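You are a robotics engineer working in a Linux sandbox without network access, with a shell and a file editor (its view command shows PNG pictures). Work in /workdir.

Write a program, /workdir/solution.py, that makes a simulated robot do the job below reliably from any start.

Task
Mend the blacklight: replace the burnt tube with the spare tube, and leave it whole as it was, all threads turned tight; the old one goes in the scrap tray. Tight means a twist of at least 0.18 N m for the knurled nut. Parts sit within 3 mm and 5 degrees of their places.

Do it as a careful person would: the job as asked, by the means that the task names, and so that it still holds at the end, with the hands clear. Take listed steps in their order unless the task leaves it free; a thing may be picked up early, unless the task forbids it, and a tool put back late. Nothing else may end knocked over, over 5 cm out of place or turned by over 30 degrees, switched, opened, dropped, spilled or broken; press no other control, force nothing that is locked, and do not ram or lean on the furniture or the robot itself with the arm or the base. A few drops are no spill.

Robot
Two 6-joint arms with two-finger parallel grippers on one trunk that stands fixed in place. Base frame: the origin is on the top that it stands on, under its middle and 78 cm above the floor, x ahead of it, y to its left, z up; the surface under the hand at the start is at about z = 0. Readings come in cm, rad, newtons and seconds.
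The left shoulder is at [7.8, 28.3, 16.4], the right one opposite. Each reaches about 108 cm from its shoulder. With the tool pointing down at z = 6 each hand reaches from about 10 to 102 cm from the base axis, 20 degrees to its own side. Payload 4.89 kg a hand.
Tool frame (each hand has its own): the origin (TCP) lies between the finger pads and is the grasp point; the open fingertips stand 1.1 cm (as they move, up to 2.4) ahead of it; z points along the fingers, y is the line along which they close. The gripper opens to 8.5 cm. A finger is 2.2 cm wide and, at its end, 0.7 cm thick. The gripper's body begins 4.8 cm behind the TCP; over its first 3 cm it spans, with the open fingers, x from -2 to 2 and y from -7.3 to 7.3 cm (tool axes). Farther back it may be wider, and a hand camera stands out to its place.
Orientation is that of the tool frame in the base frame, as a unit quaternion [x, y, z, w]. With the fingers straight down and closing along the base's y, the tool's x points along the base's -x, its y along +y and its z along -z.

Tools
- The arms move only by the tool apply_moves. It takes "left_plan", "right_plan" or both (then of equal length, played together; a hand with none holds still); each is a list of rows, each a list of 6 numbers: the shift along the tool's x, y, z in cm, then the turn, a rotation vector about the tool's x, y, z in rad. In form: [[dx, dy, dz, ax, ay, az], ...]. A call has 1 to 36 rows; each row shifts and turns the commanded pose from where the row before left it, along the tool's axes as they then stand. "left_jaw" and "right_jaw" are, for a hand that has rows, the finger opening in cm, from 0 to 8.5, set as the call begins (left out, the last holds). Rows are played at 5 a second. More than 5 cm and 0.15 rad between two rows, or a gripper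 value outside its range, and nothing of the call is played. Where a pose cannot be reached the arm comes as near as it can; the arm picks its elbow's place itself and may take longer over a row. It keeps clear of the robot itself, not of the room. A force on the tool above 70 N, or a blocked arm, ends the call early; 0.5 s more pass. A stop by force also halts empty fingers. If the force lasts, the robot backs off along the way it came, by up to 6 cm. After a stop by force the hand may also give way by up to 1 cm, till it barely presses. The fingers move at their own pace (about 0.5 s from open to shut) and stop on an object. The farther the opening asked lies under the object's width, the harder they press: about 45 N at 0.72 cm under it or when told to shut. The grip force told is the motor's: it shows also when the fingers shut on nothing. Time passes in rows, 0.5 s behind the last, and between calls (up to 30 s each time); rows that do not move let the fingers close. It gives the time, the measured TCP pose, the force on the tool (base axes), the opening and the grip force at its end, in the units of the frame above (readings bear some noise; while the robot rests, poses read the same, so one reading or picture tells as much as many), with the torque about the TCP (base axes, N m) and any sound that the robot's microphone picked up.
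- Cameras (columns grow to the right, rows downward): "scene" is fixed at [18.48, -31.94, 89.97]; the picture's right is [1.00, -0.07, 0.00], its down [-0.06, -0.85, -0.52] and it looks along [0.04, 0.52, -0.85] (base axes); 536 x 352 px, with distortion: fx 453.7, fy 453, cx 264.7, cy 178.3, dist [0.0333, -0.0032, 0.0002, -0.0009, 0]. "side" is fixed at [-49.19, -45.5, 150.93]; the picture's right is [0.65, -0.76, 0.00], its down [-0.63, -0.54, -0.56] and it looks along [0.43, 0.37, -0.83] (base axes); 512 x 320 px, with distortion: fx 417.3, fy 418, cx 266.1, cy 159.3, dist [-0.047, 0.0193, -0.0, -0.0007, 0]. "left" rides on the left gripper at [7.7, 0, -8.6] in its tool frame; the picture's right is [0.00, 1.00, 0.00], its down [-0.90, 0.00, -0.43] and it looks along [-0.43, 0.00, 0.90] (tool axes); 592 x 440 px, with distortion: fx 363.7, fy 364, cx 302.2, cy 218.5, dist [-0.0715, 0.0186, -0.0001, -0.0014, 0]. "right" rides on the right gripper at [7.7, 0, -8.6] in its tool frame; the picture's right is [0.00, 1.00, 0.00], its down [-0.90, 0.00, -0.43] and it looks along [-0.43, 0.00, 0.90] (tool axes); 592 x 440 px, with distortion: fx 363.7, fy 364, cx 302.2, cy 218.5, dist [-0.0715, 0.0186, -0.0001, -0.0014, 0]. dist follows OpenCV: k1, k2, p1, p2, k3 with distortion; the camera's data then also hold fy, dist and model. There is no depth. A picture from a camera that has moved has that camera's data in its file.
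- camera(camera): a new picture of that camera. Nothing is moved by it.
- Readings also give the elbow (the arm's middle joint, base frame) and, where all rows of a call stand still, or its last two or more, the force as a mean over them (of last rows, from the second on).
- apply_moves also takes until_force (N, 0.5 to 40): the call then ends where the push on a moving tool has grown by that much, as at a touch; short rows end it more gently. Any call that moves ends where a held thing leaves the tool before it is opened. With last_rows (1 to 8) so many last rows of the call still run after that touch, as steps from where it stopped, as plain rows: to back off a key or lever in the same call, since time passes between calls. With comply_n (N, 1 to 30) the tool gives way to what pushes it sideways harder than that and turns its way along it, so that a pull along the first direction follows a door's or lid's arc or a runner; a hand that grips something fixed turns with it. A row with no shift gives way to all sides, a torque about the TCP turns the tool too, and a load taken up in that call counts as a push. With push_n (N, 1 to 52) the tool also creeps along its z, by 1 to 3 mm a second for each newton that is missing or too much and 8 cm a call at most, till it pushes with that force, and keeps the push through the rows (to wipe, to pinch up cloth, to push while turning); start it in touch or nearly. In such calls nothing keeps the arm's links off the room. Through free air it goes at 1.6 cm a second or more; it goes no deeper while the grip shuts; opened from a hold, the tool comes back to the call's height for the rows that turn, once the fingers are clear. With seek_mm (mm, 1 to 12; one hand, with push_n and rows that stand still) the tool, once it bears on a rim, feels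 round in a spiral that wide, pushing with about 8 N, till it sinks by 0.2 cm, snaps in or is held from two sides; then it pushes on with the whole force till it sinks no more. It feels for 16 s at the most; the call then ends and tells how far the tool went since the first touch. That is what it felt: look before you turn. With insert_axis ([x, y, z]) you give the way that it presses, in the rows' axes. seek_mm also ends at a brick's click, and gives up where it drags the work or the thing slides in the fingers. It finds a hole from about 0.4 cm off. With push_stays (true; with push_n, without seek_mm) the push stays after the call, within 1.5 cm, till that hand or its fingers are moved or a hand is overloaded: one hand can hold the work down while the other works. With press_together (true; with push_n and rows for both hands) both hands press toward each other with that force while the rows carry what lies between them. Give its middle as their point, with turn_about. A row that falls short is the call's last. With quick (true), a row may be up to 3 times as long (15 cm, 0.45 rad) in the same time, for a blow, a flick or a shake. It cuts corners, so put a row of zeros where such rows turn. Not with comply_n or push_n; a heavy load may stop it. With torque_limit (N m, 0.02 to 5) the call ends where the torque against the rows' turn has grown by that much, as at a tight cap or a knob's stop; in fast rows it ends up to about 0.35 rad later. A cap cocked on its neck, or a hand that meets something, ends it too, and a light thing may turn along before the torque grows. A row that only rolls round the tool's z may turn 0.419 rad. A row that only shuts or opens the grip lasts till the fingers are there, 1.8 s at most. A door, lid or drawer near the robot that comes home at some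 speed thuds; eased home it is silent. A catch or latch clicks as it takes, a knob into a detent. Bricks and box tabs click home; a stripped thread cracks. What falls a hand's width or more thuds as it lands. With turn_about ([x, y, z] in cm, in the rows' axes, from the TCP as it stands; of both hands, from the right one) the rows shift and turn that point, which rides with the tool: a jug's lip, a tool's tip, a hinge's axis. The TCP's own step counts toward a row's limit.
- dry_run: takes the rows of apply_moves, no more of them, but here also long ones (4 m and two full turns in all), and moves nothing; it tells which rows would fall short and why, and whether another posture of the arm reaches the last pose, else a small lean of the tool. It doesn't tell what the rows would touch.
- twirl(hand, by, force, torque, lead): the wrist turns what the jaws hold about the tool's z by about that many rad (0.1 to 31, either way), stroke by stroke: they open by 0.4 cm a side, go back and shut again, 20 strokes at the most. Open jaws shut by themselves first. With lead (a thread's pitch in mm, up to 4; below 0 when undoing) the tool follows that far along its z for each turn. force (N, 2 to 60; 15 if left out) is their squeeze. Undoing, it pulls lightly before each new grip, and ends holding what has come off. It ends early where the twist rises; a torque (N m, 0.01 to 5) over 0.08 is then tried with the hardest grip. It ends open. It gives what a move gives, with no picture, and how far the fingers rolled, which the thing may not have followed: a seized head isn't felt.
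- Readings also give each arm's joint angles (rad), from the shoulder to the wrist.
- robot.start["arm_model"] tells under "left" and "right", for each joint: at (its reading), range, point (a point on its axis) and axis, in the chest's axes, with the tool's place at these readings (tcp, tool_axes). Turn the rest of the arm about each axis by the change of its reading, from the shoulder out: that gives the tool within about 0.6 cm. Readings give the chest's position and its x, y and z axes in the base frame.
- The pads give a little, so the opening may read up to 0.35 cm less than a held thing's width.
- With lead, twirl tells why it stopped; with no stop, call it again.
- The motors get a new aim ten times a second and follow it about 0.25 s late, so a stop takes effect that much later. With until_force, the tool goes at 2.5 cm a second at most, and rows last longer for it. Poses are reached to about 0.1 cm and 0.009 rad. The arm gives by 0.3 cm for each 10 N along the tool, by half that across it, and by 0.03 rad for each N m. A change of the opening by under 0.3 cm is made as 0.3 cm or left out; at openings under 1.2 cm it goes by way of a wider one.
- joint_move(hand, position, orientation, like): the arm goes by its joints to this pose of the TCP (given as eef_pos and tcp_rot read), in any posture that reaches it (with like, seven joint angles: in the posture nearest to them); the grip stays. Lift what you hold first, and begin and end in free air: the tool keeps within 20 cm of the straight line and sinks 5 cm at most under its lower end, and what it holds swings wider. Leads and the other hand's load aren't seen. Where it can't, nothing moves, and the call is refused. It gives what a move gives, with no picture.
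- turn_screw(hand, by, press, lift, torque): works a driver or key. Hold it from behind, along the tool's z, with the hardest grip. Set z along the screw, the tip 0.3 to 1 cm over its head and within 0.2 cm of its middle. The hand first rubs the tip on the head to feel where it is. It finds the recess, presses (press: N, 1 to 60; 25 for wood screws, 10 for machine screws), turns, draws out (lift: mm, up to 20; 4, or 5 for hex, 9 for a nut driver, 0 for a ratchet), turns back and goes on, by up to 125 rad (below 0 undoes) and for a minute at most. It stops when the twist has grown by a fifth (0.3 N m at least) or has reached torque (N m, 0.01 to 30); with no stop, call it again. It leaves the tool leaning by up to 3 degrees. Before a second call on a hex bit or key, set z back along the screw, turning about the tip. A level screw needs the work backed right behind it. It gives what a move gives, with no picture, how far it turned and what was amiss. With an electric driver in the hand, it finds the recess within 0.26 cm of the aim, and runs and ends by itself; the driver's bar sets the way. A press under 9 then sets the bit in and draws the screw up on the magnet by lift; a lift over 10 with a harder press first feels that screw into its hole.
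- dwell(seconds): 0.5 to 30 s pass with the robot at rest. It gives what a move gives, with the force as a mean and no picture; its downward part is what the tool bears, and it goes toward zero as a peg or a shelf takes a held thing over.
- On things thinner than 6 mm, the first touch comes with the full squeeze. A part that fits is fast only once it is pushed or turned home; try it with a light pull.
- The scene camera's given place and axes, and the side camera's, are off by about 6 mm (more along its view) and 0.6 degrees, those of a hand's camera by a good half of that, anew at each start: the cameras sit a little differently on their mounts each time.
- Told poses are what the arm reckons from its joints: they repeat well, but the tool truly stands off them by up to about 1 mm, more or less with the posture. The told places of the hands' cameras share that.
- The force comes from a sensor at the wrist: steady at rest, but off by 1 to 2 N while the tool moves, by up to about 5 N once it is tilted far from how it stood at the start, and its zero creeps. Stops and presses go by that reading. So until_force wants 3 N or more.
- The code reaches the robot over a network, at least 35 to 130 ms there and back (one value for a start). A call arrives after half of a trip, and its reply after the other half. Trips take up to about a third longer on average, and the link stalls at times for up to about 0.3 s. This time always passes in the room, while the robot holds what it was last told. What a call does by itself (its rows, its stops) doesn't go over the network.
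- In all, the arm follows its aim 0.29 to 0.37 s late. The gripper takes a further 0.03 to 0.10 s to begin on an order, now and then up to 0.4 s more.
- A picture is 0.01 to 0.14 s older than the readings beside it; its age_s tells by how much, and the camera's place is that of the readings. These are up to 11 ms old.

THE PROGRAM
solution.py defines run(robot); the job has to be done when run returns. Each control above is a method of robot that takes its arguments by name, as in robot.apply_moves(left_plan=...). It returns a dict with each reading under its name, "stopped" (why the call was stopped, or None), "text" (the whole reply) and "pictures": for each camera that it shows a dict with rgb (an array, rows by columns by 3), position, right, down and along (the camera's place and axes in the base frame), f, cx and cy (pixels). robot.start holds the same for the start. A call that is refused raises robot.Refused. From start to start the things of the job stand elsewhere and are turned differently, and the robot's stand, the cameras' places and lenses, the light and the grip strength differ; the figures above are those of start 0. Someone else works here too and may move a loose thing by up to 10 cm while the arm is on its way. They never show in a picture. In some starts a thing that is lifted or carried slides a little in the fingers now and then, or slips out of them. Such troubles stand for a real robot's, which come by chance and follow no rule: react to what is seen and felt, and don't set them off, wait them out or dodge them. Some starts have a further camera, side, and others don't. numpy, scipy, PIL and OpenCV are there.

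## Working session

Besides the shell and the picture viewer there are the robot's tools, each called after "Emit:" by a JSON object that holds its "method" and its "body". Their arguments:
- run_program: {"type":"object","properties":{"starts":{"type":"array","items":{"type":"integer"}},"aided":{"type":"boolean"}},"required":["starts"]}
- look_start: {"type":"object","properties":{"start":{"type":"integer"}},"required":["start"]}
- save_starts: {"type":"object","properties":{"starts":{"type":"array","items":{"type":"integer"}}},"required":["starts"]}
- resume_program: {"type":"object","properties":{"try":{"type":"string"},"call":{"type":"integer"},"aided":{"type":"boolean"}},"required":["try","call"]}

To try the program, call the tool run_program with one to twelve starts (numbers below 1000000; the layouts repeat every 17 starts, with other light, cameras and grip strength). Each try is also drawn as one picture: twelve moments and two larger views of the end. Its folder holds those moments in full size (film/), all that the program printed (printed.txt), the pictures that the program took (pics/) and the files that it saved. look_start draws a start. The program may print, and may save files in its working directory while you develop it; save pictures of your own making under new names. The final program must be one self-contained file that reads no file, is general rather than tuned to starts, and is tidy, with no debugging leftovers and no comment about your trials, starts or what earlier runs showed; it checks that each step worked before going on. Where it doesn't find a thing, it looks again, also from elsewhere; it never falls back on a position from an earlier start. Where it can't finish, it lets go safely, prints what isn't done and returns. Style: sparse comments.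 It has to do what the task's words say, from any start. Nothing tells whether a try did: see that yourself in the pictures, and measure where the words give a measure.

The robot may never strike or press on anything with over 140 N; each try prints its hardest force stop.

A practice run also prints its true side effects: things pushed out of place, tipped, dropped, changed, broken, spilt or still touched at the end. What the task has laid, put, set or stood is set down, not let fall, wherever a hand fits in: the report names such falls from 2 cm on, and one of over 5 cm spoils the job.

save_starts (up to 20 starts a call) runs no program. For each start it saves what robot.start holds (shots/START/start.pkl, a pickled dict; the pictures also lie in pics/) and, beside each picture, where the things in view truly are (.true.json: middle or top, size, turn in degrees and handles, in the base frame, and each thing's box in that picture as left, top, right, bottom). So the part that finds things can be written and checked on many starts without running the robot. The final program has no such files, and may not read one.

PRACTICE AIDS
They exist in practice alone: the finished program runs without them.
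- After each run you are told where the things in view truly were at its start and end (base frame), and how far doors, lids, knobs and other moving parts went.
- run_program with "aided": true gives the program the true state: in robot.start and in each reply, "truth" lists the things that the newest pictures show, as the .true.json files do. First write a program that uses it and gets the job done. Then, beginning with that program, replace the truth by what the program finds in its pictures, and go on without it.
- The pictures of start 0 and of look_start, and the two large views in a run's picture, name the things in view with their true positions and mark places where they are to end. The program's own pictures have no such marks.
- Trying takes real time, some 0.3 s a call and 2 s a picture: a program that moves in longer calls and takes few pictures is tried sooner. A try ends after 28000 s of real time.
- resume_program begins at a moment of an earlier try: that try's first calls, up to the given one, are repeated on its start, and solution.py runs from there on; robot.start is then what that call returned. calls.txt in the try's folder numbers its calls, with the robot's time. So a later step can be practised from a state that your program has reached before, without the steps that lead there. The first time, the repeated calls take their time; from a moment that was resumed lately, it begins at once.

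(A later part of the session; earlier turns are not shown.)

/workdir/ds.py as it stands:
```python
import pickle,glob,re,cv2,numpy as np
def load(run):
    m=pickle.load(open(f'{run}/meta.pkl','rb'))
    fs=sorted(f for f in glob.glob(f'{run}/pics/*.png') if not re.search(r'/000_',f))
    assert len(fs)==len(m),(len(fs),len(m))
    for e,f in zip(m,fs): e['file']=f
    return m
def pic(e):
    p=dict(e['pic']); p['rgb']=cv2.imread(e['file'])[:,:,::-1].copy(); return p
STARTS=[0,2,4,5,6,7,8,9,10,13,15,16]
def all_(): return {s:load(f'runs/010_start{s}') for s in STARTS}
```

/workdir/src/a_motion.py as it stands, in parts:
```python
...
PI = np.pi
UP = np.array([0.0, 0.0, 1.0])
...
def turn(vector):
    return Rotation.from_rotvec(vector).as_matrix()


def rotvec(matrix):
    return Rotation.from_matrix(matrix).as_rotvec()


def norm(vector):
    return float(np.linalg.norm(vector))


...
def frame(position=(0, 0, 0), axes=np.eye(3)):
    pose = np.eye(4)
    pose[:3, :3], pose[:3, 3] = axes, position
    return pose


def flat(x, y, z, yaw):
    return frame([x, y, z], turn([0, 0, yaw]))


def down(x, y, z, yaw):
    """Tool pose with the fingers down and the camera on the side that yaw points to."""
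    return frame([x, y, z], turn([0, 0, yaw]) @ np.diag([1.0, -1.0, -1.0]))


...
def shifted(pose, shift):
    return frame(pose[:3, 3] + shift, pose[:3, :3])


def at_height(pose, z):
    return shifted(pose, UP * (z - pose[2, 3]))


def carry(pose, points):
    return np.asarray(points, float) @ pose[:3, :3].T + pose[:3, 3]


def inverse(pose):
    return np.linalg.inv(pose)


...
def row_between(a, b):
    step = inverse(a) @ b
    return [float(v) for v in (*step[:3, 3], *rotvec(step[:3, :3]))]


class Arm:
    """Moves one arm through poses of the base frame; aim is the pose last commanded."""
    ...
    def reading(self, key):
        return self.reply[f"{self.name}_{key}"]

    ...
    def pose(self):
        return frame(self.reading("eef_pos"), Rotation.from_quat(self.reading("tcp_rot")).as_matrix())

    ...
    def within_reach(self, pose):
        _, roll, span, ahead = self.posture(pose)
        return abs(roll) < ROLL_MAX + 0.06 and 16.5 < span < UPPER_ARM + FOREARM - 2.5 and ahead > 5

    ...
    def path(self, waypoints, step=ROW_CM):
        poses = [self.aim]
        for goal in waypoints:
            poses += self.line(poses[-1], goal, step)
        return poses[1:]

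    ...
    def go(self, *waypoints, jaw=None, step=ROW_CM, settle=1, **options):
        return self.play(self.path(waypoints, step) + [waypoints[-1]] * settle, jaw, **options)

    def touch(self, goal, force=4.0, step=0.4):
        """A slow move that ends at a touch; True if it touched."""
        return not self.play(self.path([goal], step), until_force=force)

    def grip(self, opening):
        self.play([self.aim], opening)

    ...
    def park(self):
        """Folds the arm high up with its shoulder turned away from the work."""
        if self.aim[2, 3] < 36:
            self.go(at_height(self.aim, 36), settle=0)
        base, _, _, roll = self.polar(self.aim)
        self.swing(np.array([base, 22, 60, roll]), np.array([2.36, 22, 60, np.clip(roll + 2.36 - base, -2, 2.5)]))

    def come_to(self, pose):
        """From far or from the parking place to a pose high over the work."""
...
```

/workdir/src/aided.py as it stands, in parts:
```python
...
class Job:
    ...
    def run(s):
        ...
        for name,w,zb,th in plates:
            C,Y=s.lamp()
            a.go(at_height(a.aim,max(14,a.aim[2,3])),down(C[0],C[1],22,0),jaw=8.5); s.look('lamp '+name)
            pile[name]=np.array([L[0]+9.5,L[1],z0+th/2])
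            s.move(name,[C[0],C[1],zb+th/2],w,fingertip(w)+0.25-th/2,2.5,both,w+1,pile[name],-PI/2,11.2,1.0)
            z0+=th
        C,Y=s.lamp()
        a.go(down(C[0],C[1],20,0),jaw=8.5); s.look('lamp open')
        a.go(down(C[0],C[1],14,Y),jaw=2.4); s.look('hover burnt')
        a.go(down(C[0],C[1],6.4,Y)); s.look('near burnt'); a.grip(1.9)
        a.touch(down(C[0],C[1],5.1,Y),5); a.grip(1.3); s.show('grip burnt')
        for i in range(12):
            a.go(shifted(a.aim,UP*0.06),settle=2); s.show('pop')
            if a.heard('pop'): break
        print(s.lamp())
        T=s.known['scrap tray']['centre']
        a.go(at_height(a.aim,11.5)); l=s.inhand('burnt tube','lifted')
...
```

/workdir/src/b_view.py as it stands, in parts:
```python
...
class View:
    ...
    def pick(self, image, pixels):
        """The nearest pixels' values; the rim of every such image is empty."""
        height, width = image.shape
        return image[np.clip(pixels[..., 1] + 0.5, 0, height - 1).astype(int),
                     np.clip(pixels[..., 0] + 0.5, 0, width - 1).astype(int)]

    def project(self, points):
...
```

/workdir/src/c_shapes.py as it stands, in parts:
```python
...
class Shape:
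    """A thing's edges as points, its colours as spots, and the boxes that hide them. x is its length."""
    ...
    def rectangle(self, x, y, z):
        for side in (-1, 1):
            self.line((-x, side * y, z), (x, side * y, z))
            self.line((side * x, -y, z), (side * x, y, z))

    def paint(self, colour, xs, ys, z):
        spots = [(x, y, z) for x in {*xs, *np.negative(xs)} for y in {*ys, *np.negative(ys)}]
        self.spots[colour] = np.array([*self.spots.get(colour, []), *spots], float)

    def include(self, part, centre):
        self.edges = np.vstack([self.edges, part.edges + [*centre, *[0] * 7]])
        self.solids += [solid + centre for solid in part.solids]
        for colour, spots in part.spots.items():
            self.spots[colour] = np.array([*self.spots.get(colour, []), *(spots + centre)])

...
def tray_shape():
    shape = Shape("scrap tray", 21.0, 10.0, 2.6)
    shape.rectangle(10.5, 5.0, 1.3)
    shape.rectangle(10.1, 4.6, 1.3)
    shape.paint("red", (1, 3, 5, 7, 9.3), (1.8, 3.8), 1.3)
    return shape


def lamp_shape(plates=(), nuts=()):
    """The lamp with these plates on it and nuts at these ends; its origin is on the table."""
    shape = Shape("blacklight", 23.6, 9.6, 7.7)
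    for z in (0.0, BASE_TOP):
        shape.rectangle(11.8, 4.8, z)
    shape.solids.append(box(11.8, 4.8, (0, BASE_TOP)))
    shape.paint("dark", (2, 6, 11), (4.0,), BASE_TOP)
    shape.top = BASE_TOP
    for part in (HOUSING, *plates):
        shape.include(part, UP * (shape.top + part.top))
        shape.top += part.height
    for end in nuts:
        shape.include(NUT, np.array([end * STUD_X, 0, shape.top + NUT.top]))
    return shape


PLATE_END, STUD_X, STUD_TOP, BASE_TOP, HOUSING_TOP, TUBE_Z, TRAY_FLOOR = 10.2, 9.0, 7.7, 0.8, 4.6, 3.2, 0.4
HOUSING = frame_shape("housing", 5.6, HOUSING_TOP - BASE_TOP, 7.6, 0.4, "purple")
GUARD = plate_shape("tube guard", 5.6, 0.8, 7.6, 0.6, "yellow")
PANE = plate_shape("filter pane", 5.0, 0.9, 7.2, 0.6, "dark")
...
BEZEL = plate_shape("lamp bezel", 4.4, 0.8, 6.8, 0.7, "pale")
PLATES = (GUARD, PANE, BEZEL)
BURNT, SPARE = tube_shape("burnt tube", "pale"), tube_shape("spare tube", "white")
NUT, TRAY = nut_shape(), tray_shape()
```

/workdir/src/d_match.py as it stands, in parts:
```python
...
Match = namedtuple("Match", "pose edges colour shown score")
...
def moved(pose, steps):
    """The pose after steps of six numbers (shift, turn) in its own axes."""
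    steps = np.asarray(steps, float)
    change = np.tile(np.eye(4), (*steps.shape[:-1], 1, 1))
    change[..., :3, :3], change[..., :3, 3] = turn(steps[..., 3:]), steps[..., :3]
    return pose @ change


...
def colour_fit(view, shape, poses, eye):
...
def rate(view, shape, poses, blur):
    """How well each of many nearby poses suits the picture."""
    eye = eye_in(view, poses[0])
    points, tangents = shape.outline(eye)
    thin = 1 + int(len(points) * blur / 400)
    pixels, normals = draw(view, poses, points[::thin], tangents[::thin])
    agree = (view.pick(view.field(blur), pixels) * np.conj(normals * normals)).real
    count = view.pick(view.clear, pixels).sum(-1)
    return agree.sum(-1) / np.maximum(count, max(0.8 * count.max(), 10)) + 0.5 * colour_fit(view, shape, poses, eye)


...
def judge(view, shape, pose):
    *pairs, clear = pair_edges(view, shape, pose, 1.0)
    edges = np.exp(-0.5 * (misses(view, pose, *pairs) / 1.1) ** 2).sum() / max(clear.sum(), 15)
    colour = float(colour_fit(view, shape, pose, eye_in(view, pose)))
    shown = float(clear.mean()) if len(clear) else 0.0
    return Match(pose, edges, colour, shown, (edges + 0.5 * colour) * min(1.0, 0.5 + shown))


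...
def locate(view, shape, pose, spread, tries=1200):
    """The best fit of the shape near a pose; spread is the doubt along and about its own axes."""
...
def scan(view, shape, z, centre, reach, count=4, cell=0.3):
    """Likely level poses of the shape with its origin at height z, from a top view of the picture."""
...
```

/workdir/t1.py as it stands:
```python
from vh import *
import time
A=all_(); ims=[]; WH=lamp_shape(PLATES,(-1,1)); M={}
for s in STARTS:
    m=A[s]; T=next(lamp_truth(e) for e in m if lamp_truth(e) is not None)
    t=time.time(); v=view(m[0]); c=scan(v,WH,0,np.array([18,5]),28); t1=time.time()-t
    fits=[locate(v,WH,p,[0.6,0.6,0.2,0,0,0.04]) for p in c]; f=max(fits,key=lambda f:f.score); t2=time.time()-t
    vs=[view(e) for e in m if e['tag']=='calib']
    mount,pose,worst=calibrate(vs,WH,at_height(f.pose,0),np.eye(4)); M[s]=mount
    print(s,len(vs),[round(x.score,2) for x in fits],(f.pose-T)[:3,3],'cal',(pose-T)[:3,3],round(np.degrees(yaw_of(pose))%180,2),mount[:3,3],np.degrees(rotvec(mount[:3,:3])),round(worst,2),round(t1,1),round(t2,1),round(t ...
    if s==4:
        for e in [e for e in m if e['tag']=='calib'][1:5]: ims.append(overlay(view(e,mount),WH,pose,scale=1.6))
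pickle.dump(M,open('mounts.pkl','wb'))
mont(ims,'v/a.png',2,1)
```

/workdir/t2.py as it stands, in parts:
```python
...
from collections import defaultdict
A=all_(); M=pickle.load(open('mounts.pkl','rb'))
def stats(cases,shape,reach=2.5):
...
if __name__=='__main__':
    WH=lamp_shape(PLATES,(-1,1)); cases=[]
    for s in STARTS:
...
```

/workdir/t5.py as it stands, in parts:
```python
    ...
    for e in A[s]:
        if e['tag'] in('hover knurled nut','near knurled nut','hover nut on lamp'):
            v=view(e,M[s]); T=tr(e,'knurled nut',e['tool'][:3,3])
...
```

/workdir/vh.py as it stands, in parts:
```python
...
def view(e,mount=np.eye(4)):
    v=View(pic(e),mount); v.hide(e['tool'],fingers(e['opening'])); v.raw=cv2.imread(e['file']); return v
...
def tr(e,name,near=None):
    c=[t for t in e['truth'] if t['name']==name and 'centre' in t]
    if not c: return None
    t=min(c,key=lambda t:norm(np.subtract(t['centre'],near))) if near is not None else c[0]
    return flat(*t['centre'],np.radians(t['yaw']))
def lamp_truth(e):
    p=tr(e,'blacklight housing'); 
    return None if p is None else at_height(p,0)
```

Emit:
{"method": "run_program", "body": {"starts": [2,8,9,5], "aided": true}}

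```text
start 2: the program ran to its end; ended at 29 s after 145 calls; force stops 0; side effects: none; picture: runs/011_start2/film.png
truly, at the start (base frame, cm): tube guard middle [18.0, 5.0, 5.0], turned -90.0 degrees; filter pane middle [18.0, 5.0, 5.8], turned -90.0 degrees; lamp bezel middle [18.0, 5.0, 6.7], turned -90.0 degrees; spare tube middle [16.4, 29.8, 0.8], turned 141.0 degrees; knurled nut middle [18.0, 14.0, 7.9], turned -90.0 degrees; knurled nut middle [18.0, -4.0, 7.9], turned -90.0 degrees; scrap top [25.0, -24.0, 0.4], turned -90.0 degrees; leaflet middle [44.1, 11.7, 13.3], turned -90.0 degrees
truly, at the end (base frame, cm): tube guard middle [18.0, 5.0, 5.0], turned -90.0 degrees; filter pane middle [18.0, 5.0, 5.8], turned -90.0 degrees; lamp bezel middle [18.0, 5.0, 6.7], turned -90.0 degrees; spare tube middle [16.4, 29.8, 0.8], turned 141.0 degrees; knurled nut middle [18.0, 14.0, 7.9], turned -90.0 degrees; knurled nut middle [18.0, -4.0, 7.9], turned -90.0 degrees; scrap top [25.0, -24.0, 0.4], turned -90.0 degrees; leaflet middle [44.1, 11.7, 13.3], turned -90.0 degrees; blacklight housing middle [18.0, 5.0, 3.9], turned -90.0 degrees; tube cradle middle [24.9, 37.2, 1.1], turned -97.0 degrees

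start 8: the program ran to its end; ended at 20 s after 59 calls; force stops 0; side effects: none; picture: runs/011_start8/film.png
truly, at the start (base frame, cm): tube guard middle [18.0, 15.0, 5.0], turned -90.0 degrees; filter pane middle [18.0, 15.0, 5.8], turned -90.0 degrees; lamp bezel middle [18.0, 15.0, 6.7], turned -90.0 degrees; spare tube middle [18.5, 43.0, 0.8], turned 81.0 degrees; knurled nut middle [18.0, 24.0, 7.9], turned -90.0 degrees; knurled nut middle [18.0, 6.0, 7.9], turned -90.0 degrees; scrap top [25.0, -14.0, 0.4], turned -90.0 degrees; leaflet middle [43.6, 15.2, 13.3], turned -93.0 degrees; scrap tray middle [25.0, -14.0, 1.3], turned -90.0 degrees; tube cradle middle [26.0, 43.0, 1.1], turned -90.0 degrees; blacklight housing middle [18.0, 15.0, 3.9], turned -90.0 degrees
truly, at the end (base frame, cm): tube guard middle [18.0, 15.0, 5.0], turned -90.0 degrees; filter pane middle [18.0, 15.0, 5.8], turned -90.0 degrees; lamp bezel middle [18.0, 15.0, 6.7], turned -90.0 degrees; spare tube middle [18.5, 43.0, 0.8], turned 81.0 degrees; knurled nut middle [18.0, 24.0, 7.9], turned -90.0 degrees; knurled nut middle [18.0, 6.0, 7.9], turned -90.0 degrees; scrap top [25.0, -14.0, 0.4], turned -90.0 degrees; blacklight housing middle [18.0, 15.0, 3.9], turned -90.0 degrees; leaflet middle [43.6, 15.2, 13.3], turned -93.0 degrees; tube cradle middle [26.0, 43.0, 1.1], turned -90.0 degrees; scrap tray middle [25.0, -14.0, 1.3], turned -90.0 degrees

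start 9: the program ran to its end; ended at 36 s after 157 calls; force stops 0; side effects: none; picture: runs/011_start9/film.png
truly, at the start (base frame, cm): tube guard middle [13.0, 5.0, 5.0], turned -90.0 degrees; filter pane middle [13.0, 5.0, 5.8], turned -90.0 degrees; lamp bezel middle [13.0, 5.0, 6.7], turned -90.0 degrees; spare tube middle [9.3, 29.6, 0.8], turned -13.0 degrees; knurled nut middle [13.0, 14.0, 7.9], turned -90.0 degrees; knurled nut middle [13.0, -4.0, 7.9], turned -90.0 degrees; scrap top [20.0, -24.0, 0.4], turned -90.0 degrees; leaflet middle [37.4, 7.4, 13.3], turned -93.0 degrees; tube cradle middle [21.0, 33.0, 1.1], turned -90.0 degrees
truly, at the end (base frame, cm): tube guard middle [13.0, 5.0, 5.0], turned -90.0 degrees; filter pane middle [13.0, 5.0, 5.8], turned -90.0 degrees; lamp bezel middle [13.0, 5.0, 6.7], turned -90.0 degrees; spare tube middle [9.3, 29.6, 0.8], turned -13.0 degrees; knurled nut middle [13.0, 14.0, 7.9], turned -90.0 degrees; knurled nut middle [13.0, -4.0, 7.9], turned -90.0 degrees; scrap top [20.0, -24.0, 0.4], turned -90.0 degrees; leaflet middle [37.4, 7.4, 13.3], turned -93.0 degrees; tube cradle middle [21.0, 33.0, 1.1], turned -90.0 degrees; blacklight housing middle [13.0, 5.0, 3.9], turned -90.0 degrees

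start 5: the program ran to its end; ended at 53 s after 184 calls; force stops 0; side effects: none; picture: runs/011_start5/film.png
truly, at the start (base frame, cm): tube guard middle [13.0, 5.0, 5.0], turned -90.0 degrees; filter pane middle [13.0, 5.0, 5.8], turned -90.0 degrees; lamp bezel middle [13.0, 5.0, 6.7], turned -90.0 degrees; spare tube middle [8.1, 26.4, 0.8], turned 12.0 degrees; knurled nut middle [13.0, 14.0, 7.9], turned -90.0 degrees; knurled nut middle [13.0, -4.0, 7.9], turned -90.0 degrees; scrap top [20.0, -24.0, 0.4], turned -90.0 degrees; leaflet middle [36.8, 10.3, 13.3], turned -93.0 degrees
truly, at the end (base frame, cm): tube guard middle [13.0, 5.0, 5.0], turned -90.0 degrees; filter pane middle [13.0, 5.0, 5.8], turned -90.0 degrees; lamp bezel middle [13.0, 5.0, 6.7], turned -90.0 degrees; spare tube middle [8.1, 26.4, 0.8], turned 12.0 degrees; knurled nut middle [13.0, 14.0, 7.9], turned -90.0 degrees; knurled nut middle [13.0, -4.0, 7.9], turned -90.0 degrees; scrap top [20.0, -24.0, 0.4], turned -90.0 degrees; tube cradle middle [21.0, 33.0, 1.1], turned -90.0 degrees; blacklight housing middle [13.0, 5.0, 3.9], turned -90.0 degrees; leaflet middle [36.8, 10.3, 13.3], turned -93.0 degrees
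```

```bash
cd /workdir; for s in 2 8 9 5; do echo == $s; tail -n +2 runs/011_start$s/log.txt | cut -c1-700; done
```

```text
== 2
0 right hand would fall short: row 11, 12 (row 11: the arm would meet the other arm; short by 2.9 cm and 0.0 rad; no clear posture reaches the last pose from here; it does with the tool turned by [-0.035, 0.262, 0.0] rad about the base axes)
82 [(0, 0, 0, -0.25), (0, 0, -0.3, 0), (0, 0, -0.3, 0.25), (0, 0, -0.3, -0.25), (0, 0, -0.6, 0), (0, 0, -0.6, 0.25), (0, 0, -0.6, -0.25), (0, 2.5, -0.3, 0), (0, 2.5, -0.3, -0.25), (0, 2.5, -0.6, 0), (0, 2.5, -0.6, 0.25), (0, 2.5, -0.6, -0.25), (0, -2.5, 0, 0), (0, -2.5, 0, 0.25), (0, -2.5, 0, -0.25), (0, -2.5, -0.3, 0), (0, -2.5, -0.3, 0.25), (0, -2.5, -0.3, -0.25), (0, -2.5, -0.6, 0), (0, -2.5, -0.6, 0.25), (0, -2.5, -0.6, -0.25), (0, 4.5, -0.6, 0), (0, 4.5, -0.6, 0.25), (0, 4.5, -0.6, -0.25), (0, -4.5, 0, 0), (0, -4.5, 0, 0.25), (0, -4.5, 0, -0.25), (0, -4.5, 0.3, -0.25), (0, -4.5, -0.3, 0), (0, -4.5, -0.3, 0.25), (0, -4.5, -0.3, -0.25), (0, -4.5, -0.6, 0), (0, -4.5, -0.6, 0.25), (0, -4.5,
== 8
1 right hand would fall short: row 6, 7, 8, 9 (row 6: the arm would meet the other arm; short by 1.2 cm and 0.0 rad; no clear posture reaches the last pose from here)
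0 []
== 9
0 right hand would fall short: row 8, 9, 10 (row 8: the arm would meet the other arm; short by 2.2 cm and 0.0 rad; no clear posture reaches the last pose from here; it does with the tool turned by [0.506, -0.122, 0.0] rad about the base axes)
1 right hand would fall short: row 9, 10, 11 (row 9: the arm would meet the other arm; short by 2.2 cm and 0.0 rad; no clear posture reaches the last pose from here; it does with the tool turned by [0.506, -0.122, 0.0] rad about the base axes)
34 [(0, 0, 0.3, 0.25), (0, 0, 0.6, 0.25), (0, 2.5, 0, 0.25), (0, 2.5, 0.3, 0), (0, 2.5, 0.3, 0.25), (0, 2.5, 0.6, 0), (0, 2.5, 0.6, 0.25), (0, 2.5, 0.6, -0.25), (0, 4.5, 0, 0), (0, 4.5, 0, 0.25), (0, 4.5, 0.3, 0), (0, 4.5, 0.3, 0.25), (0, 4.5, 0.3, -0.25), (0, 4.5, -0.3, 0.25), (0, 4.5, 0.6, 0), (0, 4.5, 0.6, 0.25), (0, 4.5, 0.6, -0.25), (1, 0, 0.3, 0.25), (1, 0, 0.6, 0.25), (1, 2.5, 0, 0.25), (1, 2.5, 0.3, 0), (1, 2.5, 0.3, 0.25), (1, 2.5, 0.6, 0), (1, 2.5, 0.6, 0.25), (1, 2.5, 0.6, -0.25), (1, 4.5, 0, 0), (1, 4.5, 0, 0.25), (1, 4.5, 0.3, 0), (1, 4.5, 0.3, 0.25), (1, 4.5, 0.3, -0.25), (1, 4.5, -0.3, 0.25), (1, 4.5, 0.6, 0), (1, 4.5, 0.6, 0.25), (1, 4.5, 0.6, -0.25)]
== 5
76 [(0, 0, 0, 0), (0, 0, 0, 0.25), (0, 0, 0.3, 0), (0, 0, 0.3, 0.25), (0, 0, -0.3, 0), (0, 0, 0.6, 0.25), (0, 0, -0.6, 0), (0, 2.5, 0, 0), (0, 2.5, 0, 0.25), (0, 2.5, 0.3, 0), (0, 2.5, 0.3, 0.25), (0, 2.5, -0.3, 0), (0, 2.5, -0.3, 0.25), (0, 2.5, 0.6, 0), (0, 2.5, 0.6, 0.25), (0, -2.5, 0, 0), (0, -2.5, 0, 0.25), (0, -2.5, 0.3, 0), (0, -2.5, 0.3, 0.25), (0, -2.5, -0.3, 0), (0, -2.5, 0.6, 0.25), (0, -2.5, -0.6, 0), (0, 4.5, 0, 0), (0, 4.5, 0, 0.25), (0, 4.5, 0.3, 0), (0, 4.5, 0.3, 0.25), (0, 4.5, -0.3, 0), (0, 4.5, -0.3, 0.25), (0, 4.5, 0.6, 0), (0, 4.5, 0.6, 0.25), (0, -4.5, 0, 0), (0, -4.5, 0, 0.25), (0, -4.5, 0.3,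 0), (0, -4.5, 0.3, 0.25), (0, -4.5, -0.3, 0), (0, -4.5, 0.6, 0.25), (0, -4.5,
3.62 [ 0.  -0.4 -1.2] [0.06, -0.02, -0.02] [([8.1, 26.4, 1.7], 0, [0.9, 2.5])]
4.51 [ 0.3  0.1 -0.7] [0.0, 0.04, -0.01] [([8.1, 26.4, 2.6], 0, [1.8, 3.4])]
5.45 [ 0.1 -0.5 -0.7] [0.09, -0.01, -0.01] [([8.1, 26.4, 3.5], 0, [2.7, 4.3])]
6.3 [ 0.1 -0.3 -0.7] [0.03, 0.0, -0.01] [([8.1, 26.3, 4.4], 0, [3.6, 5.2])]
7.25 [-0.1 -0.1 -0.8] [0.01, -0.05, -0.01] [([8.1, 26.4, 5.3], 0, [4.5, 6.1])]
8.05 [ 0.2  0.  -0.8] [0.01, 0.01, 0.0] [([8.1, 26.4, 6.1], 0, [5.3, 6.9])]
9.0 [-0.2 -0.2 -0.8] [0.05, -0.04, -0.02] [([8.1, 26.4, 7.1], 0, [6.3, 7.9])]
9.92 [ 0.1 -0.3 -1. ] [0.05, 0.01, -0.02] [([8.1, 26.4, 8.0], 0, [7.2, 8.8])]
10.8 [ 0.1  0.1 -1.3] [-0.02, 0.01, -0.02] [([8.1, 26.4, 8.9], 0, [8.1, 9.7])]
11.7 [ 0.1 -0.1 -0.8] [0.02, -0.01, -0.02] [([8.1, 26.4, 9.8], 0, [9.0, 10.6])]
```

```bash
cd /workdir; cat > src/exp1.py <<'E'

import itertools
def run(robot):
    a=Arm(robot,'right'); b=Arm(robot,'left'); out=open('log.txt','w')
    P=lambda *x:(print(*x,file=out),out.flush())
    b.park(); a.come_to(down(27,25,40,0)); a.grip(2.8)
    r=robot.camera(camera='right')
    t=[t for t in r['truth']+robot.start['truth'] if t['name']=='spare tube'][0]; P(t)
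    c=np.array(t['centre']); Y=np.radians(t['yaw'])
    a.go(down(24,20,22,-PI/2))
    if c[1]<35:
        g=down(*(c+UP*1.9),Y+PI)
        a.go(at_height(g,14),shifted(g,UP*2)); a.touch(g,5); a.grip(1.3)
        for i in range(10):
            a.go(shifted(a.aim,UP*0.9)); r=robot.camera(camera='right')
            P(a.pose[2,3].round(2),a.force,a.reading('torque'),[(t['centre'],t['tilt'],t['foot_top_z']) for t in r['truth'] if t['name']=='spare tube'])
        a.go(shifted(g,UP)); a.touch(g); a.grip(3); a.go(at_height(g,14)); return
    for arm in (a,b):
      good=[]; n=0; why={}
      if arm is b:
          a.park(); b.come_to(down(30,30,36,PI)); b.go(down(28,35,24,PI)); b.grip(2.8)
      for flip,off,pitch,lean in itertools.product((0,1),(0,3,-3,6,-6),(0,0.3,-0.3,0.6,-0.6,0.9,-0.9),(0,0.25,0.4,0.55,0.8)):
        T=flat(*c,Y)@frame([off,0,0],turn([lean,0,0])@turn([0,pitch,0]))
        g=T@down(0,0,1.9,flip*PI); h=g@frame([0,0,-8])
        if not (arm.within_reach(g) and arm.within_reach(h)): continue
        n+=1
        poses=[arm.aim]+arm.path([at_height(h,max(14,h[2,3])),h,g]); keep=np.unique(np.linspace(0,len(poses)-1,min(len(poses),37)).round().astype(int))
        try: text=robot.dry_run(**{arm.name+'_plan':[row_between(poses[i],poses[j]) for i,j in zip(keep,keep[1:])]})['text']
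        except robot.Refused as e: text='fall short (row 1: refused;'
        if 'fall short' not in text: good.append((flip,off,pitch,lean))
        else: k=text.split(': ')[2].split(';')[0] if text.count(': ')>1 else text[:60]; why[k]=why.get(k,0)+1
      P(arm.name,n,why,len(good),sorted(good,key=lambda g:g[3]))
E
cat src/a_motion.py src/exp1.py > solution.py
```

```text
(no output)
```

Emit:
{"method": "run_program", "body": {"starts": [2,8], "aided": true}}

```text
start 2: the program ran to its end; ended at 41 s after 34 calls; force stops 0; side effects: none; picture: runs/012_start2/film.png
truly, at the start (base frame, cm): tube guard middle [18.0, 5.0, 5.0], turned -90.0 degrees; filter pane middle [18.0, 5.0, 5.8], turned -90.0 degrees; lamp bezel middle [18.0, 5.0, 6.7], turned -90.0 degrees; spare tube middle [16.4, 29.8, 0.8], turned 141.0 degrees; knurled nut middle [18.0, 14.0, 7.9], turned -90.0 degrees; knurled nut middle [18.0, -4.0, 7.9], turned -90.0 degrees; scrap top [25.0, -24.0, 0.4], turned -90.0 degrees; leaflet middle [44.1, 11.7, 13.3], turned -90.0 degrees
truly, at the end (base frame, cm): tube guard middle [18.0, 5.0, 5.0], turned -90.0 degrees; filter pane middle [18.0, 5.0, 5.8], turned -90.0 degrees; lamp bezel middle [18.0, 5.0, 6.7], turned -90.0 degrees; spare tube middle [16.4, 29.9, 0.8], turned 141.0 degrees; knurled nut middle [18.0, 14.0, 7.9], turned -90.0 degrees; knurled nut middle [18.0, -4.0, 7.9], turned -90.0 degrees; scrap top [25.0, -24.0, 0.4], turned -90.0 degrees; tube cradle middle [24.9, 37.2, 1.1], turned -97.0 degrees; blacklight housing middle [18.0, 5.0, 3.9], turned -90.0 degrees; leaflet middle [44.1, 11.7, 13.3], turned -90.0 degrees

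start 8: the program ran to its end; ended at 52 s after 303 calls; force stops 0; side effects: none; picture: runs/012_start8/film.png
truly, at the start (base frame, cm): tube guard middle [18.0, 15.0, 5.0], turned -90.0 degrees; filter pane middle [18.0, 15.0, 5.8], turned -90.0 degrees; lamp bezel middle [18.0, 15.0, 6.7], turned -90.0 degrees; spare tube middle [18.5, 43.0, 0.8], turned 81.0 degrees; knurled nut middle [18.0, 24.0, 7.9], turned -90.0 degrees; knurled nut middle [18.0, 6.0, 7.9], turned -90.0 degrees; scrap top [25.0, -14.0, 0.4], turned -90.0 degrees; leaflet middle [43.6, 15.2, 13.3], turned -93.0 degrees; scrap tray middle [25.0, -14.0, 1.3], turned -90.0 degrees; tube cradle middle [26.0, 43.0, 1.1], turned -90.0 degrees; blacklight housing middle [18.0, 15.0, 3.9], turned -90.0 degrees
truly, at the end (base frame, cm): tube guard middle [18.0, 15.0, 5.0], turned -90.0 degrees; filter pane middle [18.0, 15.0, 5.8], turned -90.0 degrees; lamp bezel middle [18.0, 15.0, 6.7], turned -90.0 degrees; spare tube middle [18.5, 43.0, 0.8], turned 81.0 degrees; knurled nut middle [18.0, 24.0, 7.9], turned -90.0 degrees; knurled nut middle [18.0, 6.0, 7.9], turned -90.0 degrees; scrap top [25.0, -14.0, 0.4], turned -90.0 degrees; tube cradle middle [26.0, 43.0, 1.1], turned -90.0 degrees; leaflet middle [43.6, 15.2, 13.3], turned -93.0 degrees; blacklight housing middle [18.0, 15.0, 3.9], turned -90.0 degrees
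```

```bash
cd /workdir; for s in 2 8; do echo == $s; tail -n +2 runs/012_start$s/log.txt | cut -c1-1500; done
```

```text
== 2
3.58 [ 0.2 -0.3 -0.8] [0.05, 0.02, -0.01] [([16.4, 29.8, 1.7], 0, [0.9, 2.5])]
4.47 [-0.4 -0.6 -0.9] [0.08, -0.05, 0.0] [([16.4, 29.8, 2.6], 0, [1.8, 3.4])]
5.21 [ 0.1 -1.6 -4.5] [-0.14, -0.3, 0.02] [([16.5, 29.7, 3.3], 6, [1.8, 4.8])]
6.16 [ 0.3 -3.  -3.1] [-0.15, -0.14, 0.09] [([16.4, 29.8, 4.3], 15, [1.7, 7.0])]
7.08 [-0.5 -0.7 -3.6] [-0.13, -0.08, 0.04] [([16.3, 29.8, 5.3], 24, [1.6, 9.0])]
8.14 [-0.2 -1.8 -4.3] [-0.08, -0.06, 0.08] [([16.3, 29.9, 6.4], 33, [1.8, 11.1])]
9.07 [ 0.1 -0.7 -0.5] [0.06, -0.02, -0.02] [([16.3, 29.9, 7.4], 35, [2.5, 12.3])]
10.0 [ 0.6 -0.8 -0.5] [0.01, 0.01, -0.01] [([16.3, 29.9, 8.3], 36, [3.3, 13.2])]
10.71 [ 0.4 -0.9 -0.7] [0.1, 0.06, -0.01] [([16.3, 29.8, 9.0], 36, [4.1, 14.0])]
11.65 [ 0.1 -1.3 -0.3] [0.15, 0.0, 0.0] [([16.3, 29.8, 10.0], 36, [5.0, 14.9])]
== 8
right 118 {"the arm would meet the robot's body": 44, 'joint 3 at its end (1 is at the shoulder)': 4, 'the arm would meet the other arm': 11} 59 [(1, 6, -0.3, 0.25), (1, -6, -0.6, 0.25), (1, -6, -0.9, 0.25), (0, -3, -0.3, 0.4), (0, -6, 0, 0.4), (0, -6, -0.3, 0.4), (1, -3, -0.3, 0.4), (1, -3, -0.6, 0.4), (1, 6, -0.3, 0.4), (1, -6, 0, 0.4), (1, -6, -0.3, 0.4), (1, -6, -0.6, 0.4), (1, -6, -0.9, 0.4), (0, 0, -0.3, 0.55), (0, -3, 0, 0.55), (0, -3, -0.3, 0.55), (0, -6, 0, 0.55), (0, -6, -0.3, 0.55), (1, 0, 0, 0.55), (1, 0, -0.3, 0.55), (1, 0, -0.6, 0.55), (1, 0, -0.9, 0.55), (1, 3, -0.3, 0.55), (1, -3, 0, 0.55), (1, -3, -0.3, 0.55), (1, -3, -0.6, 0.55), (1, -3, -0.9, 0.55), (1, 6, -0.3, 0.55), (1, 6, -0.6, 0.55), (1, -6, 0, 0.55), (1, -6, -0.3, 0.55), (1, -6, -0.6, 0.55), (1, -6, -0.9, 0.55), (0, 0, -0.3, 0.8), (0, 0, -0.9, 0.8), (0, 3, -0.9, 0.8), (0, -3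, -0.3, 0.8), (0, -3, -0.9, 0.8), (0, 6, -0.9, 0.8), (0, -6, 0, 0.8), (0, -6, -0.3, 0.8), (0, -6, -0.9, 0.8), (1, 0, -0.3, 0.8), (1, 0, -0.6, 0.8), (1, 0, -0.9, 0.8), (1, 3, -0.3, 0.8), (1, 3, -0.6, 0.8), (1, 3, -0.9, 0.8), (1, -3, 0, 0.8), (1, -3, -0.3, 0.8), (1, -3, -0.6, 0.8), (1, -3, -0.9, 0.8), (1, 6, -0.3, 0.8), (1, 6, -0.6, 0.8), (1, 6, -0.9, 0.8), (1, -6, 0, 0.8), (1, -6, -0.3, 0.8), (1, -6, -0.6, 0.8), (1, -6, -0.9, 0.8)]
left 172 {"the arm would meet the robot's body": 56} 116 [(1, 6, 0.9, 0), (0, -6, -0.9, 0.25), (1, 3, 0.9, 0.25), (1, 6, 0.6, 0.25), (1, 6, 0.9, 0.25), (1, -6, -0.9, 0.25), (0, -6, -0.6, 0.4), (0, -6, -0.9, 0.4), (1, 0, 0.9, 0.4), (1, 3, 0.6, 0.4), (1, 3, 0.9, 0.4), (1, 6, 0.3, 0.4), (1, 6, 0.6, 0.4), (1, 6, 0.9, 0.4), (1, -6, -0.6, 0.4), (1, -6, -0.9, 0.4), (0, 0, 0, 0.55), (0, 0, 0.3, 0.55), (0, 0, -0.9, 0.55), (0, 3, 0, 0.55), (0, 3, 0.3, 0.55), (0, -3, 0, 0.55), (0, -3, -0.3, 0.55), (0, -3, -0.6, 0.55), (0, -3, -0.9, 0.55), (0, 6, 0, 0.55), (0, 6, 0.3, 0.55), (0, -6, 0, 0.55), (0, -6, -0.3, 0.55), (0, -6, -0.6, 0.55), (0, -6, -0.9, 0.55), (1, 0, 0, 0.55), (1, 0, 0.3, 0.55), (1, 0, 0.6, 0.55), (1, 0, 0.9, 0.55), (1, 0, -0.9, 0.55), (1, 3, 0, 0.55), (1, 3, 0.3, 0.55), (1, 3, 0.6, 0.55), (1, 3, 0.9, 0.55), (1, -3, 0, 0.55), (1, -3, 0.3, 0.55), (1, -3, -0.3, 0.55), (1, -3, 0.6, 0.55), (1, -3, -0.6, 0.55), (1, -3, -0.9, 0.55), (1, 6, 0, 0.55), (1, 6, 0.3, 0.55), (1, 6, 0.6, 0.55), (1, 6, 0.9, 0.55), (1, -6, 0, 0.55), (1, -6, 0.3, 0.55), (1, -6, -0.3, 0.55), (1, -6, -0.6, 0.55), (1, -6, -0.9, 0.55), (0, 0, 0, 0.8), (0, 0, 0.3, 0.8), (0, 0, -0.3, 0.8), (0, 0, 0.6, 0.8), (0, 0, -0.6, 0.8), (0, 0, -0.9, 0.8), (0, 3, 0, 0.8), (0, 3, 0.3, 0.8), (0, 3, -0.3, 0.8), (0, 3, 0.6, 0.8), (0, 3, -0.6, 0.8), (0, 3, -0.9, 0.8), (0, -3, 0, 0.8), (0, -3, 0.3, 0.8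), (0, -3, -0.3, 0.8), (0, -3, -0.6, 0.8), (0, -3, -0.9, 0.8), (0, 6, 0, 0.8), (0, 6, 0.3, 0.8), (0, 6, -0.3, 0.8), (0, 6, 0.6, 0.8), 
```

```bash
cd /workdir; python3 - <<'E'
s=open('src/d_match.py').read()
s=s.replace("""    count = view.pick(view.clear, pixels).sum(-1)
    return agree.sum(-1) / np.maximum(count, max(0.8 * count.max(), 10)) + 0.5 * colour_fit(view, shape, poses, eye)
""","""    shown = view.pick(view.clear, pixels).mean(-1)
    merit = agree.mean(-1) + shown * (0.5 * colour_fit(view, shape, poses, eye) - 0.45)
    return merit / max(shown.max(), 0.2)
""")
s=s.replace("""    return Match(pose, edges, colour, shown, (edges + 0.5 * colour) * min(1.0, 0.5 + shown))""","""    return Match(pose, edges, colour, shown, shown * (edges + 0.5 * colour - 0.5))""")
open('src/d_match.py','w').write(s)
s=open('src/c_shapes.py').read()
a=s.index('def lamp_shape'); b=s.index('PLATE_END, STUD_X')
s=s[:a]+'''def lamp_shape(plates=(), nuts=(), loose_edges=False):
    """The lamp with these plates on it and nuts at these ends; its origin is on the table."""
    shape = Shape("blacklight", 23.6, 9.6, 7.7)
    for z in (0.1, BASE_TOP):
        shape.rectangle(11.78, 4.78, z)
    shape.solids.append(box(11.8, 4.8, (0, BASE_TOP)))
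    shape.paint("dark", (2, 6, 11), (4.0,), BASE_TOP)
    shape.top = BASE_TOP
    for part in (HOUSING, *plates):
        shape.include(part, UP * (shape.top + part.top), loose_edges or not plates)
        shape.top += part.height
    for end in nuts:
        shape.include(NUT, np.array([end * STUD_X, 0, shape.top + NUT.top]), loose_edges)
    shape.solids += [box(end * STUD_X + np.array([-0.3, 0.3]), 0.3, (0, STUD_TOP)) for end in (-1, 1)]
    return shape


'''+s[b:]
s=s.replace("""    def include(self, part, centre):
        self.edges = np.vstack([self.edges, part.edges + [*centre, *[0] * 7]])
""","""    def include(self, part, centre, with_edges):
        if with_edges:
            self.edges = np.vstack([self.edges, part.edges + [*centre, *[0] * 7]])
""")
s=s.replace('''    shape.paint("red",''','''    for side in (-1, 1):
        shape.solids.append(box(sorted([side * 10.1, side * 10.5]), 5.0, 1.3))
        shape.solids.append(box(10.5, sorted([side * 4.6, side * 5.0]), 1.3))
    shape.solids.append(box(10.5, 5.0, (-1.3, TRAY_FLOOR - 1.3)))
    shape.paint("red",''')
open('src/c_shapes.py','w').write(s)
E
sed -i 's/lamp_shape(PLATES,(-1,1))/lamp_shape(PLATES,(-1,1),True)/' t1.py t2.py; python3 t1.py | cut -c1-100 | sed 's/np.float64//g' | head -4
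cat > t6.py <<'E'
from vh import *
A=all_(); M=pickle.load(open('mounts.pkl','rb'))
SH={s.name:s for s in (GUARD,PANE,BEZEL,BURNT,SPARE,NUT,TRAY)}
res={}
def stage(e,L):
    pl=[p for p in PLATES if tr(e,p.name) is not None and norm(tr(e,p.name)[:2,3]-L[:2,3])<0.5 and 4.5<tr(e,p.name)[2,3]<7]
    pl=PLATES[:max([PLATES.index(p)+1 for p in pl],default=0)]
    nuts=[end for end in (-1,1) for t in e['truth'] if t['name']=='knurled nut' and norm(np.subtract(t['centre'],carry(L,[end*9,0,7.9])))<0.5]
    return pl,nuts
def add(k,f,T,s,i,tag,lim=0.25):
    d=(inverse(T)@f.pose); err=[*d[:3,3],*np.degrees(rotvec(d[:3,:3]))]
    res.setdefault(k,[]).append([*err,*f[1:]])
    if norm(err[:3])>lim: print('BAD',k,s,i,tag,np.round(err,2),np.round(f[1:],2))
rng=np.random.default_rng(1)
for s in STARTS:
    for i,e in enumerate(A[s]):
        if e['hand']!='right': continue
        tag=e['tag']; w=tag.split(' ',1)
        v=None; L=lamp_truth(e)
        if L is not None and (tag.startswith(('lamp ','pile','end','hover nut on','hover burnt')) or (tag.startswith('left') and norm(e['tool'][:2,3]-L[:2,3])<10.5 and abs(e['tool'][0,3]-L[0,3])<1)):
            v=view(e,M[s]); f=locate(v,lamp_shape(*stage(e,L)),moved(L,rng.normal(size=6)*[.15,.15,0,0,0,.005]),[.3,.3,0,0,0,.012]); add('lamp:'+('nut' if 'nut' in tag and w[0]!='lamp' else 'along' if w[0] in('left','hover') else 'side'),f,L,s,i,tag)
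        if w[0] in('hover','left') and w[1] in SH:
            sh=SH[w[1]]; T=tr(e,w[1],e['tool'][:3,3]-UP*8)
            if T is None or (sh in PLATES and [t for t in e['truth'] if t['name']==w[1]][0]['tilt']>3): continue
            v=v or view(e,M[s]); sp=np.array([.4,.4,.15,0.01,0.01,.03 if sh is not NUT else 0])
            f=locate(v,sh,moved(T,rng.normal(size=6)*sp*0.5),sp); add(w[1],f,T,s,i,tag,0.35)
for k,r in res.items():
    r=np.array(r); print(k,len(r),'\n med',np.median(r,0),'\n std',r.std(0)[:6],'min',r.min(0)[6:])
E
python3 t6.py
```

```text
0 6 [(0.71), (0.3), (0.24), (-0.08)] [ 0.112  0.376 -0.098] 
2 6 [(0.7), (0.27), (0.27), (-0.06)] [ 0.336 -0.002  0.016] 
4 6 [(0.74), (-0.07), (0.29), (0.28)] [ 0.697 -0.27  -0.296]
5 6 [(0.59), (-0.08), (0.17), (0.19)] [ 0.183 -0.151  0.104]
BAD lamp:side 4 45 lamp open [0.26 0.02 0.   0.   0.   0.09] [0.62 0.93 1.   0.58]
BAD lamp:along 6 63 left spare tube [ 0.27 -0.13  0.    0.    0.   -0.06] [0.47 0.98 0.56 0.26]
BAD lamp:side 6 72 pile filter pane [ 0.04 -0.26  0.    0.    0.   -0.18] [0.8  0.81 1.   0.71]
BAD lamp:side 9 44 lamp open [ 0.2   0.15  0.    0.    0.   -0.12] [0.66 0.9  1.   0.61]
BAD lamp:side 13 63 pile tube guard [-0.25 -0.14  0.    0.    0.    0.19] [0.71 0.95 1.   0.68]
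BAD lamp:side 13 70 pile filter pane [-0.21 -0.21  0.    0.    0.    0.2 ] [0.89 0.8  1.   0.79]
BAD lamp:side 13 77 pile lamp bezel [-0.2  -0.24  0.    0.    0.    0.23] [0.86 0.94 1.   0.83]
lamp:nut 42 
 med [ 0.016 -0.013  0.     0.     0.    -0.052  0.954  0.875  0.73   0.632] 
 std [0.089 0.065 0.    0.    0.    0.143] min [0.87  0.764 0.52  0.449]
knurled nut 60 
 med [-0.003  0.027  0.041  0.068  0.027  0.     0.841  0.971  1.     0.826] 
 std [0.064 0.075 0.057 0.268 0.253 0.   ] min [0.765 0.971 1.    0.75 ]
lamp:side 113 
 med [-0.019 -0.023  0.     0.     0.    -0.004  0.878  0.933  1.     0.801] 
 std [0.104 0.09  0.    0.    0.    0.126] min [0.605 0.749 1.    0.527]
lamp bezel 45 
 med [-0.018  0.008 -0.018  0.069 -0.01  -0.014  0.817  0.99   1.     0.807] 
 std [0.079 0.068 0.054 0.263 0.202 0.166] min [0.712 0.944 1.    0.707]
filter pane 44 
 med [-0.047  0.012 -0.116 -0.079  0.145 -0.043  0.858  0.985  1.     0.851] 
 std [0.071 0.075 0.028 0.264 0.183 0.202] min [0.783 0.985 1.    0.775]
tube guard 44 
 med [-0.023  0.006 -0.007 -0.01  -0.115 -0.03   0.783  0.99   1.     0.778] 
 std [0.074 0.069 0.056 0.248 0.235 0.223] min [0.686 0.99  1.    0.681]
lamp:along 49 
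 med [-0.022 -0.014  0.     0.     0.    -0.035  0.977  0.858  1.     0.884] 
 std [0.119 0.069 0.    0.    0.    0.143] min [0.456 0.786 0.525 0.237]
burnt tube 12 
 med [ 0.026  0.013  0.057  0.003  0.229 -0.302  0.677  0.802  0.964  0.516] 
 std [0.074 0.059 0.086 0.221 0.188 0.279] min [0.566 0.802 0.667 0.442]
spare tube 20 
 med [ 0.005  0.018  0.09   0.104  0.088 -0.02   0.678  0.802  1.     0.579] 
 std [0.1   0.061 0.1   0.265 0.377 0.23 ] min [0.584 0.802 0.852 0.485]
```

```bash
cd /workdir; cat > t7.py <<'E'
from vh import *
import sys
A=all_(); M=pickle.load(open('mounts.pkl','rb'))
def tray_truth(e):
    for t in e['truth']:
        if t['name']=='scrap': return flat(t['top'][0],t['top'][1],1.3,np.radians(t['yaw']))
for sh,tags,z,sp in ((SPARE,('survey','search spare'),0.9,[.5,.5,.3,0,.04,.05]),(TRAY,('survey',),1.3,[.5,.5,.1,0,0,.04]),(NUT,('search nut',),0.8,[.4,.4,.2,0,0,0]),(BEZEL,('pile lamp bezel',),0.4,[.5,.5,.3,0,0,.04])):
    good=[];bad=[];missed=[]
    for s in STARTS:
        for i,e in enumerate(A[s]):
            if e['tag'] not in tags or e['hand']!='right': continue
            v=view(e,M[s]); c=e['tool'][:3,3]*[1,1,0]-[8,0,0]
            fits=[locate(v,sh,p,sp,600) for p in scan(v,sh,z,c,32 if e['tool'][2,3]>30 else 20)]
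            Ts=[tray_truth(e)] if sh is TRAY else [flat(*t['centre'],0) for t in e['truth'] if t['name']==sh.name]
            Ts=[T for T in Ts if T is not None and T[2,3]<3]
            hit=False
            for k,f in enumerate(fits):
                if any(norm(f.pose[:2,3]-T[:2,3])<0.7 for T in Ts): good.append([*f[1:],k]); hit=True
                else: bad.append([*f[1:],s,i,*f.pose[:2,3]])
            if Ts and not hit:
                px=v.project(Ts[0][:3,3]); missed.append((s,i,px.round().tolist()))
    good=np.array(good); bad=np.array(bad)
    print(sh.name,len(good),'med',np.median(good,0),'\n worst good\n',good[np.argsort(good[:,3])[:4]],'\n best bad\n',bad[np.argsort(-bad[:,3])[:4]] if len(bad) else '', '\n missed',missed)
E
time python3 t7.py
```

```text
spare tube 26 med [0.538 0.635 1.    0.355 0.   ] 
 worst good
 [[0.435 0.516 1.    0.193 3.   ]
 [0.45  0.601 0.838 0.21  0.   ]
 [0.5   0.509 1.    0.254 0.   ]
 [0.511 0.515 1.    0.268 3.   ]] 
 best bad
 [[  0.559   0.509   1.      0.314   4.      0.     18.341  -0.673]
 [  0.404   0.931   0.802   0.296   0.     57.     44.971  14.058]
 [  0.536   0.516   1.      0.294  15.      2.     18.176 -13.295]
 [  0.396   0.787   1.      0.29    4.      2.     14.091  -1.322]] 
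 missed [(0, 0, [-89.0, 129.0]), (0, 1, [-81.0, 147.0]), (0, 57, [308.0, 307.0]), (2, 1, [13.0, 187.0]), (4, 0, [158.0, 187.0]), (4, 1, [44.0, 205.0]), (5, 1, [55.0, 240.0]), (6, 0, [-59.0, 111.0]), (6, 1, [-80.0, 129.0]), (7, 0, [186.0, 162.0]), (7, 1, [69.0, 181.0]), (8, 0, [4.0, 159.0]), (8, 1, [-14.0, 177.0]), (9, 1, [27.0, 235.0]), (10, 1, [152.0, 265.0]), (10, 50, [300.0, 287.0]), (13, 0, [162.0, 131.0]), (13, 1, [78.0, 243.0]), (15, 1, [176.0, 274.0]), (16, 1, [78.0, 256.0])]
scrap tray 22 med [0.662 0.972 1.    0.617 0.   ] 
 worst good
 [[0.492 0.984 1.    0.484 0.   ]
 [0.523 0.986 1.    0.517 0.   ]
 [0.547 0.976 1.    0.535 0.   ]
 [0.553 0.983 1.    0.544 0.   ]] 
 best bad
 [[  0.643   0.868   0.963   0.556   4.      0.     25.044 -27.417]
 [  0.4     0.636   1.      0.218   8.      0.     24.946  -7.486]
 [  0.391   0.653   1.      0.218  13.      1.     25.093 -32.124]
 [  0.374   0.682   1.      0.215   4.      1.     25.005 -22.539]] 
 missed [(4, 2, [696.0, 114.0]), (13, 0, [582.0, 116.0]), (15, 0, [583.0, 113.0]), (15, 2, [695.0, 120.0]), (16, 2, [683.0, 158.0])]
knurled nut 27 med [0.891 0.971 1.    0.876 0.   ] 
 worst good
 [[0.792 0.971 1.    0.778 0.   ]
 [0.806 0.971 1.    0.792 0.   ]
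 [0.815 0.971 1.    0.8   0.   ]
 [0.821 0.971 1.    0.806 0.   ]] 
 best bad
 [[  0.219   0.735   1.      0.087  15.     93.     17.913 -18.528]
 [  0.271   0.576   1.      0.059  13.     95.     39.326  -7.08 ]
 [  0.177   0.735   1.      0.045  13.     95.     17.879 -18.493]
 [  0.256   0.527   1.      0.019   0.     99.     18.875  11.53 ]] 
 missed []
lamp bezel 9 med [0.81  0.99  1.    0.805 0.   ] 
 worst good
 [[0.713 0.99  1.    0.708 0.   ]
 [0.725 0.99  1.    0.72  0.   ]
 [0.776 0.99  1.    0.771 0.   ]
 [0.803 0.99  1.    0.797 0.   ]] 
 best bad
 [[ 0.546  0.99   1.     0.541 13.    77.    27.456 -6.442]
 [ 0.557  0.966  1.     0.54   7.    78.    22.594 -3.273]
 [ 0.533  0.99   1.     0.528 15.    77.    27.473 -6.604]
 [ 0.541  0.967  1.     0.524  5.    72.    22.524  1.668]] 
 missed []
real	1m3.932s
user	1m3.347s
sys	0m0.610s
```

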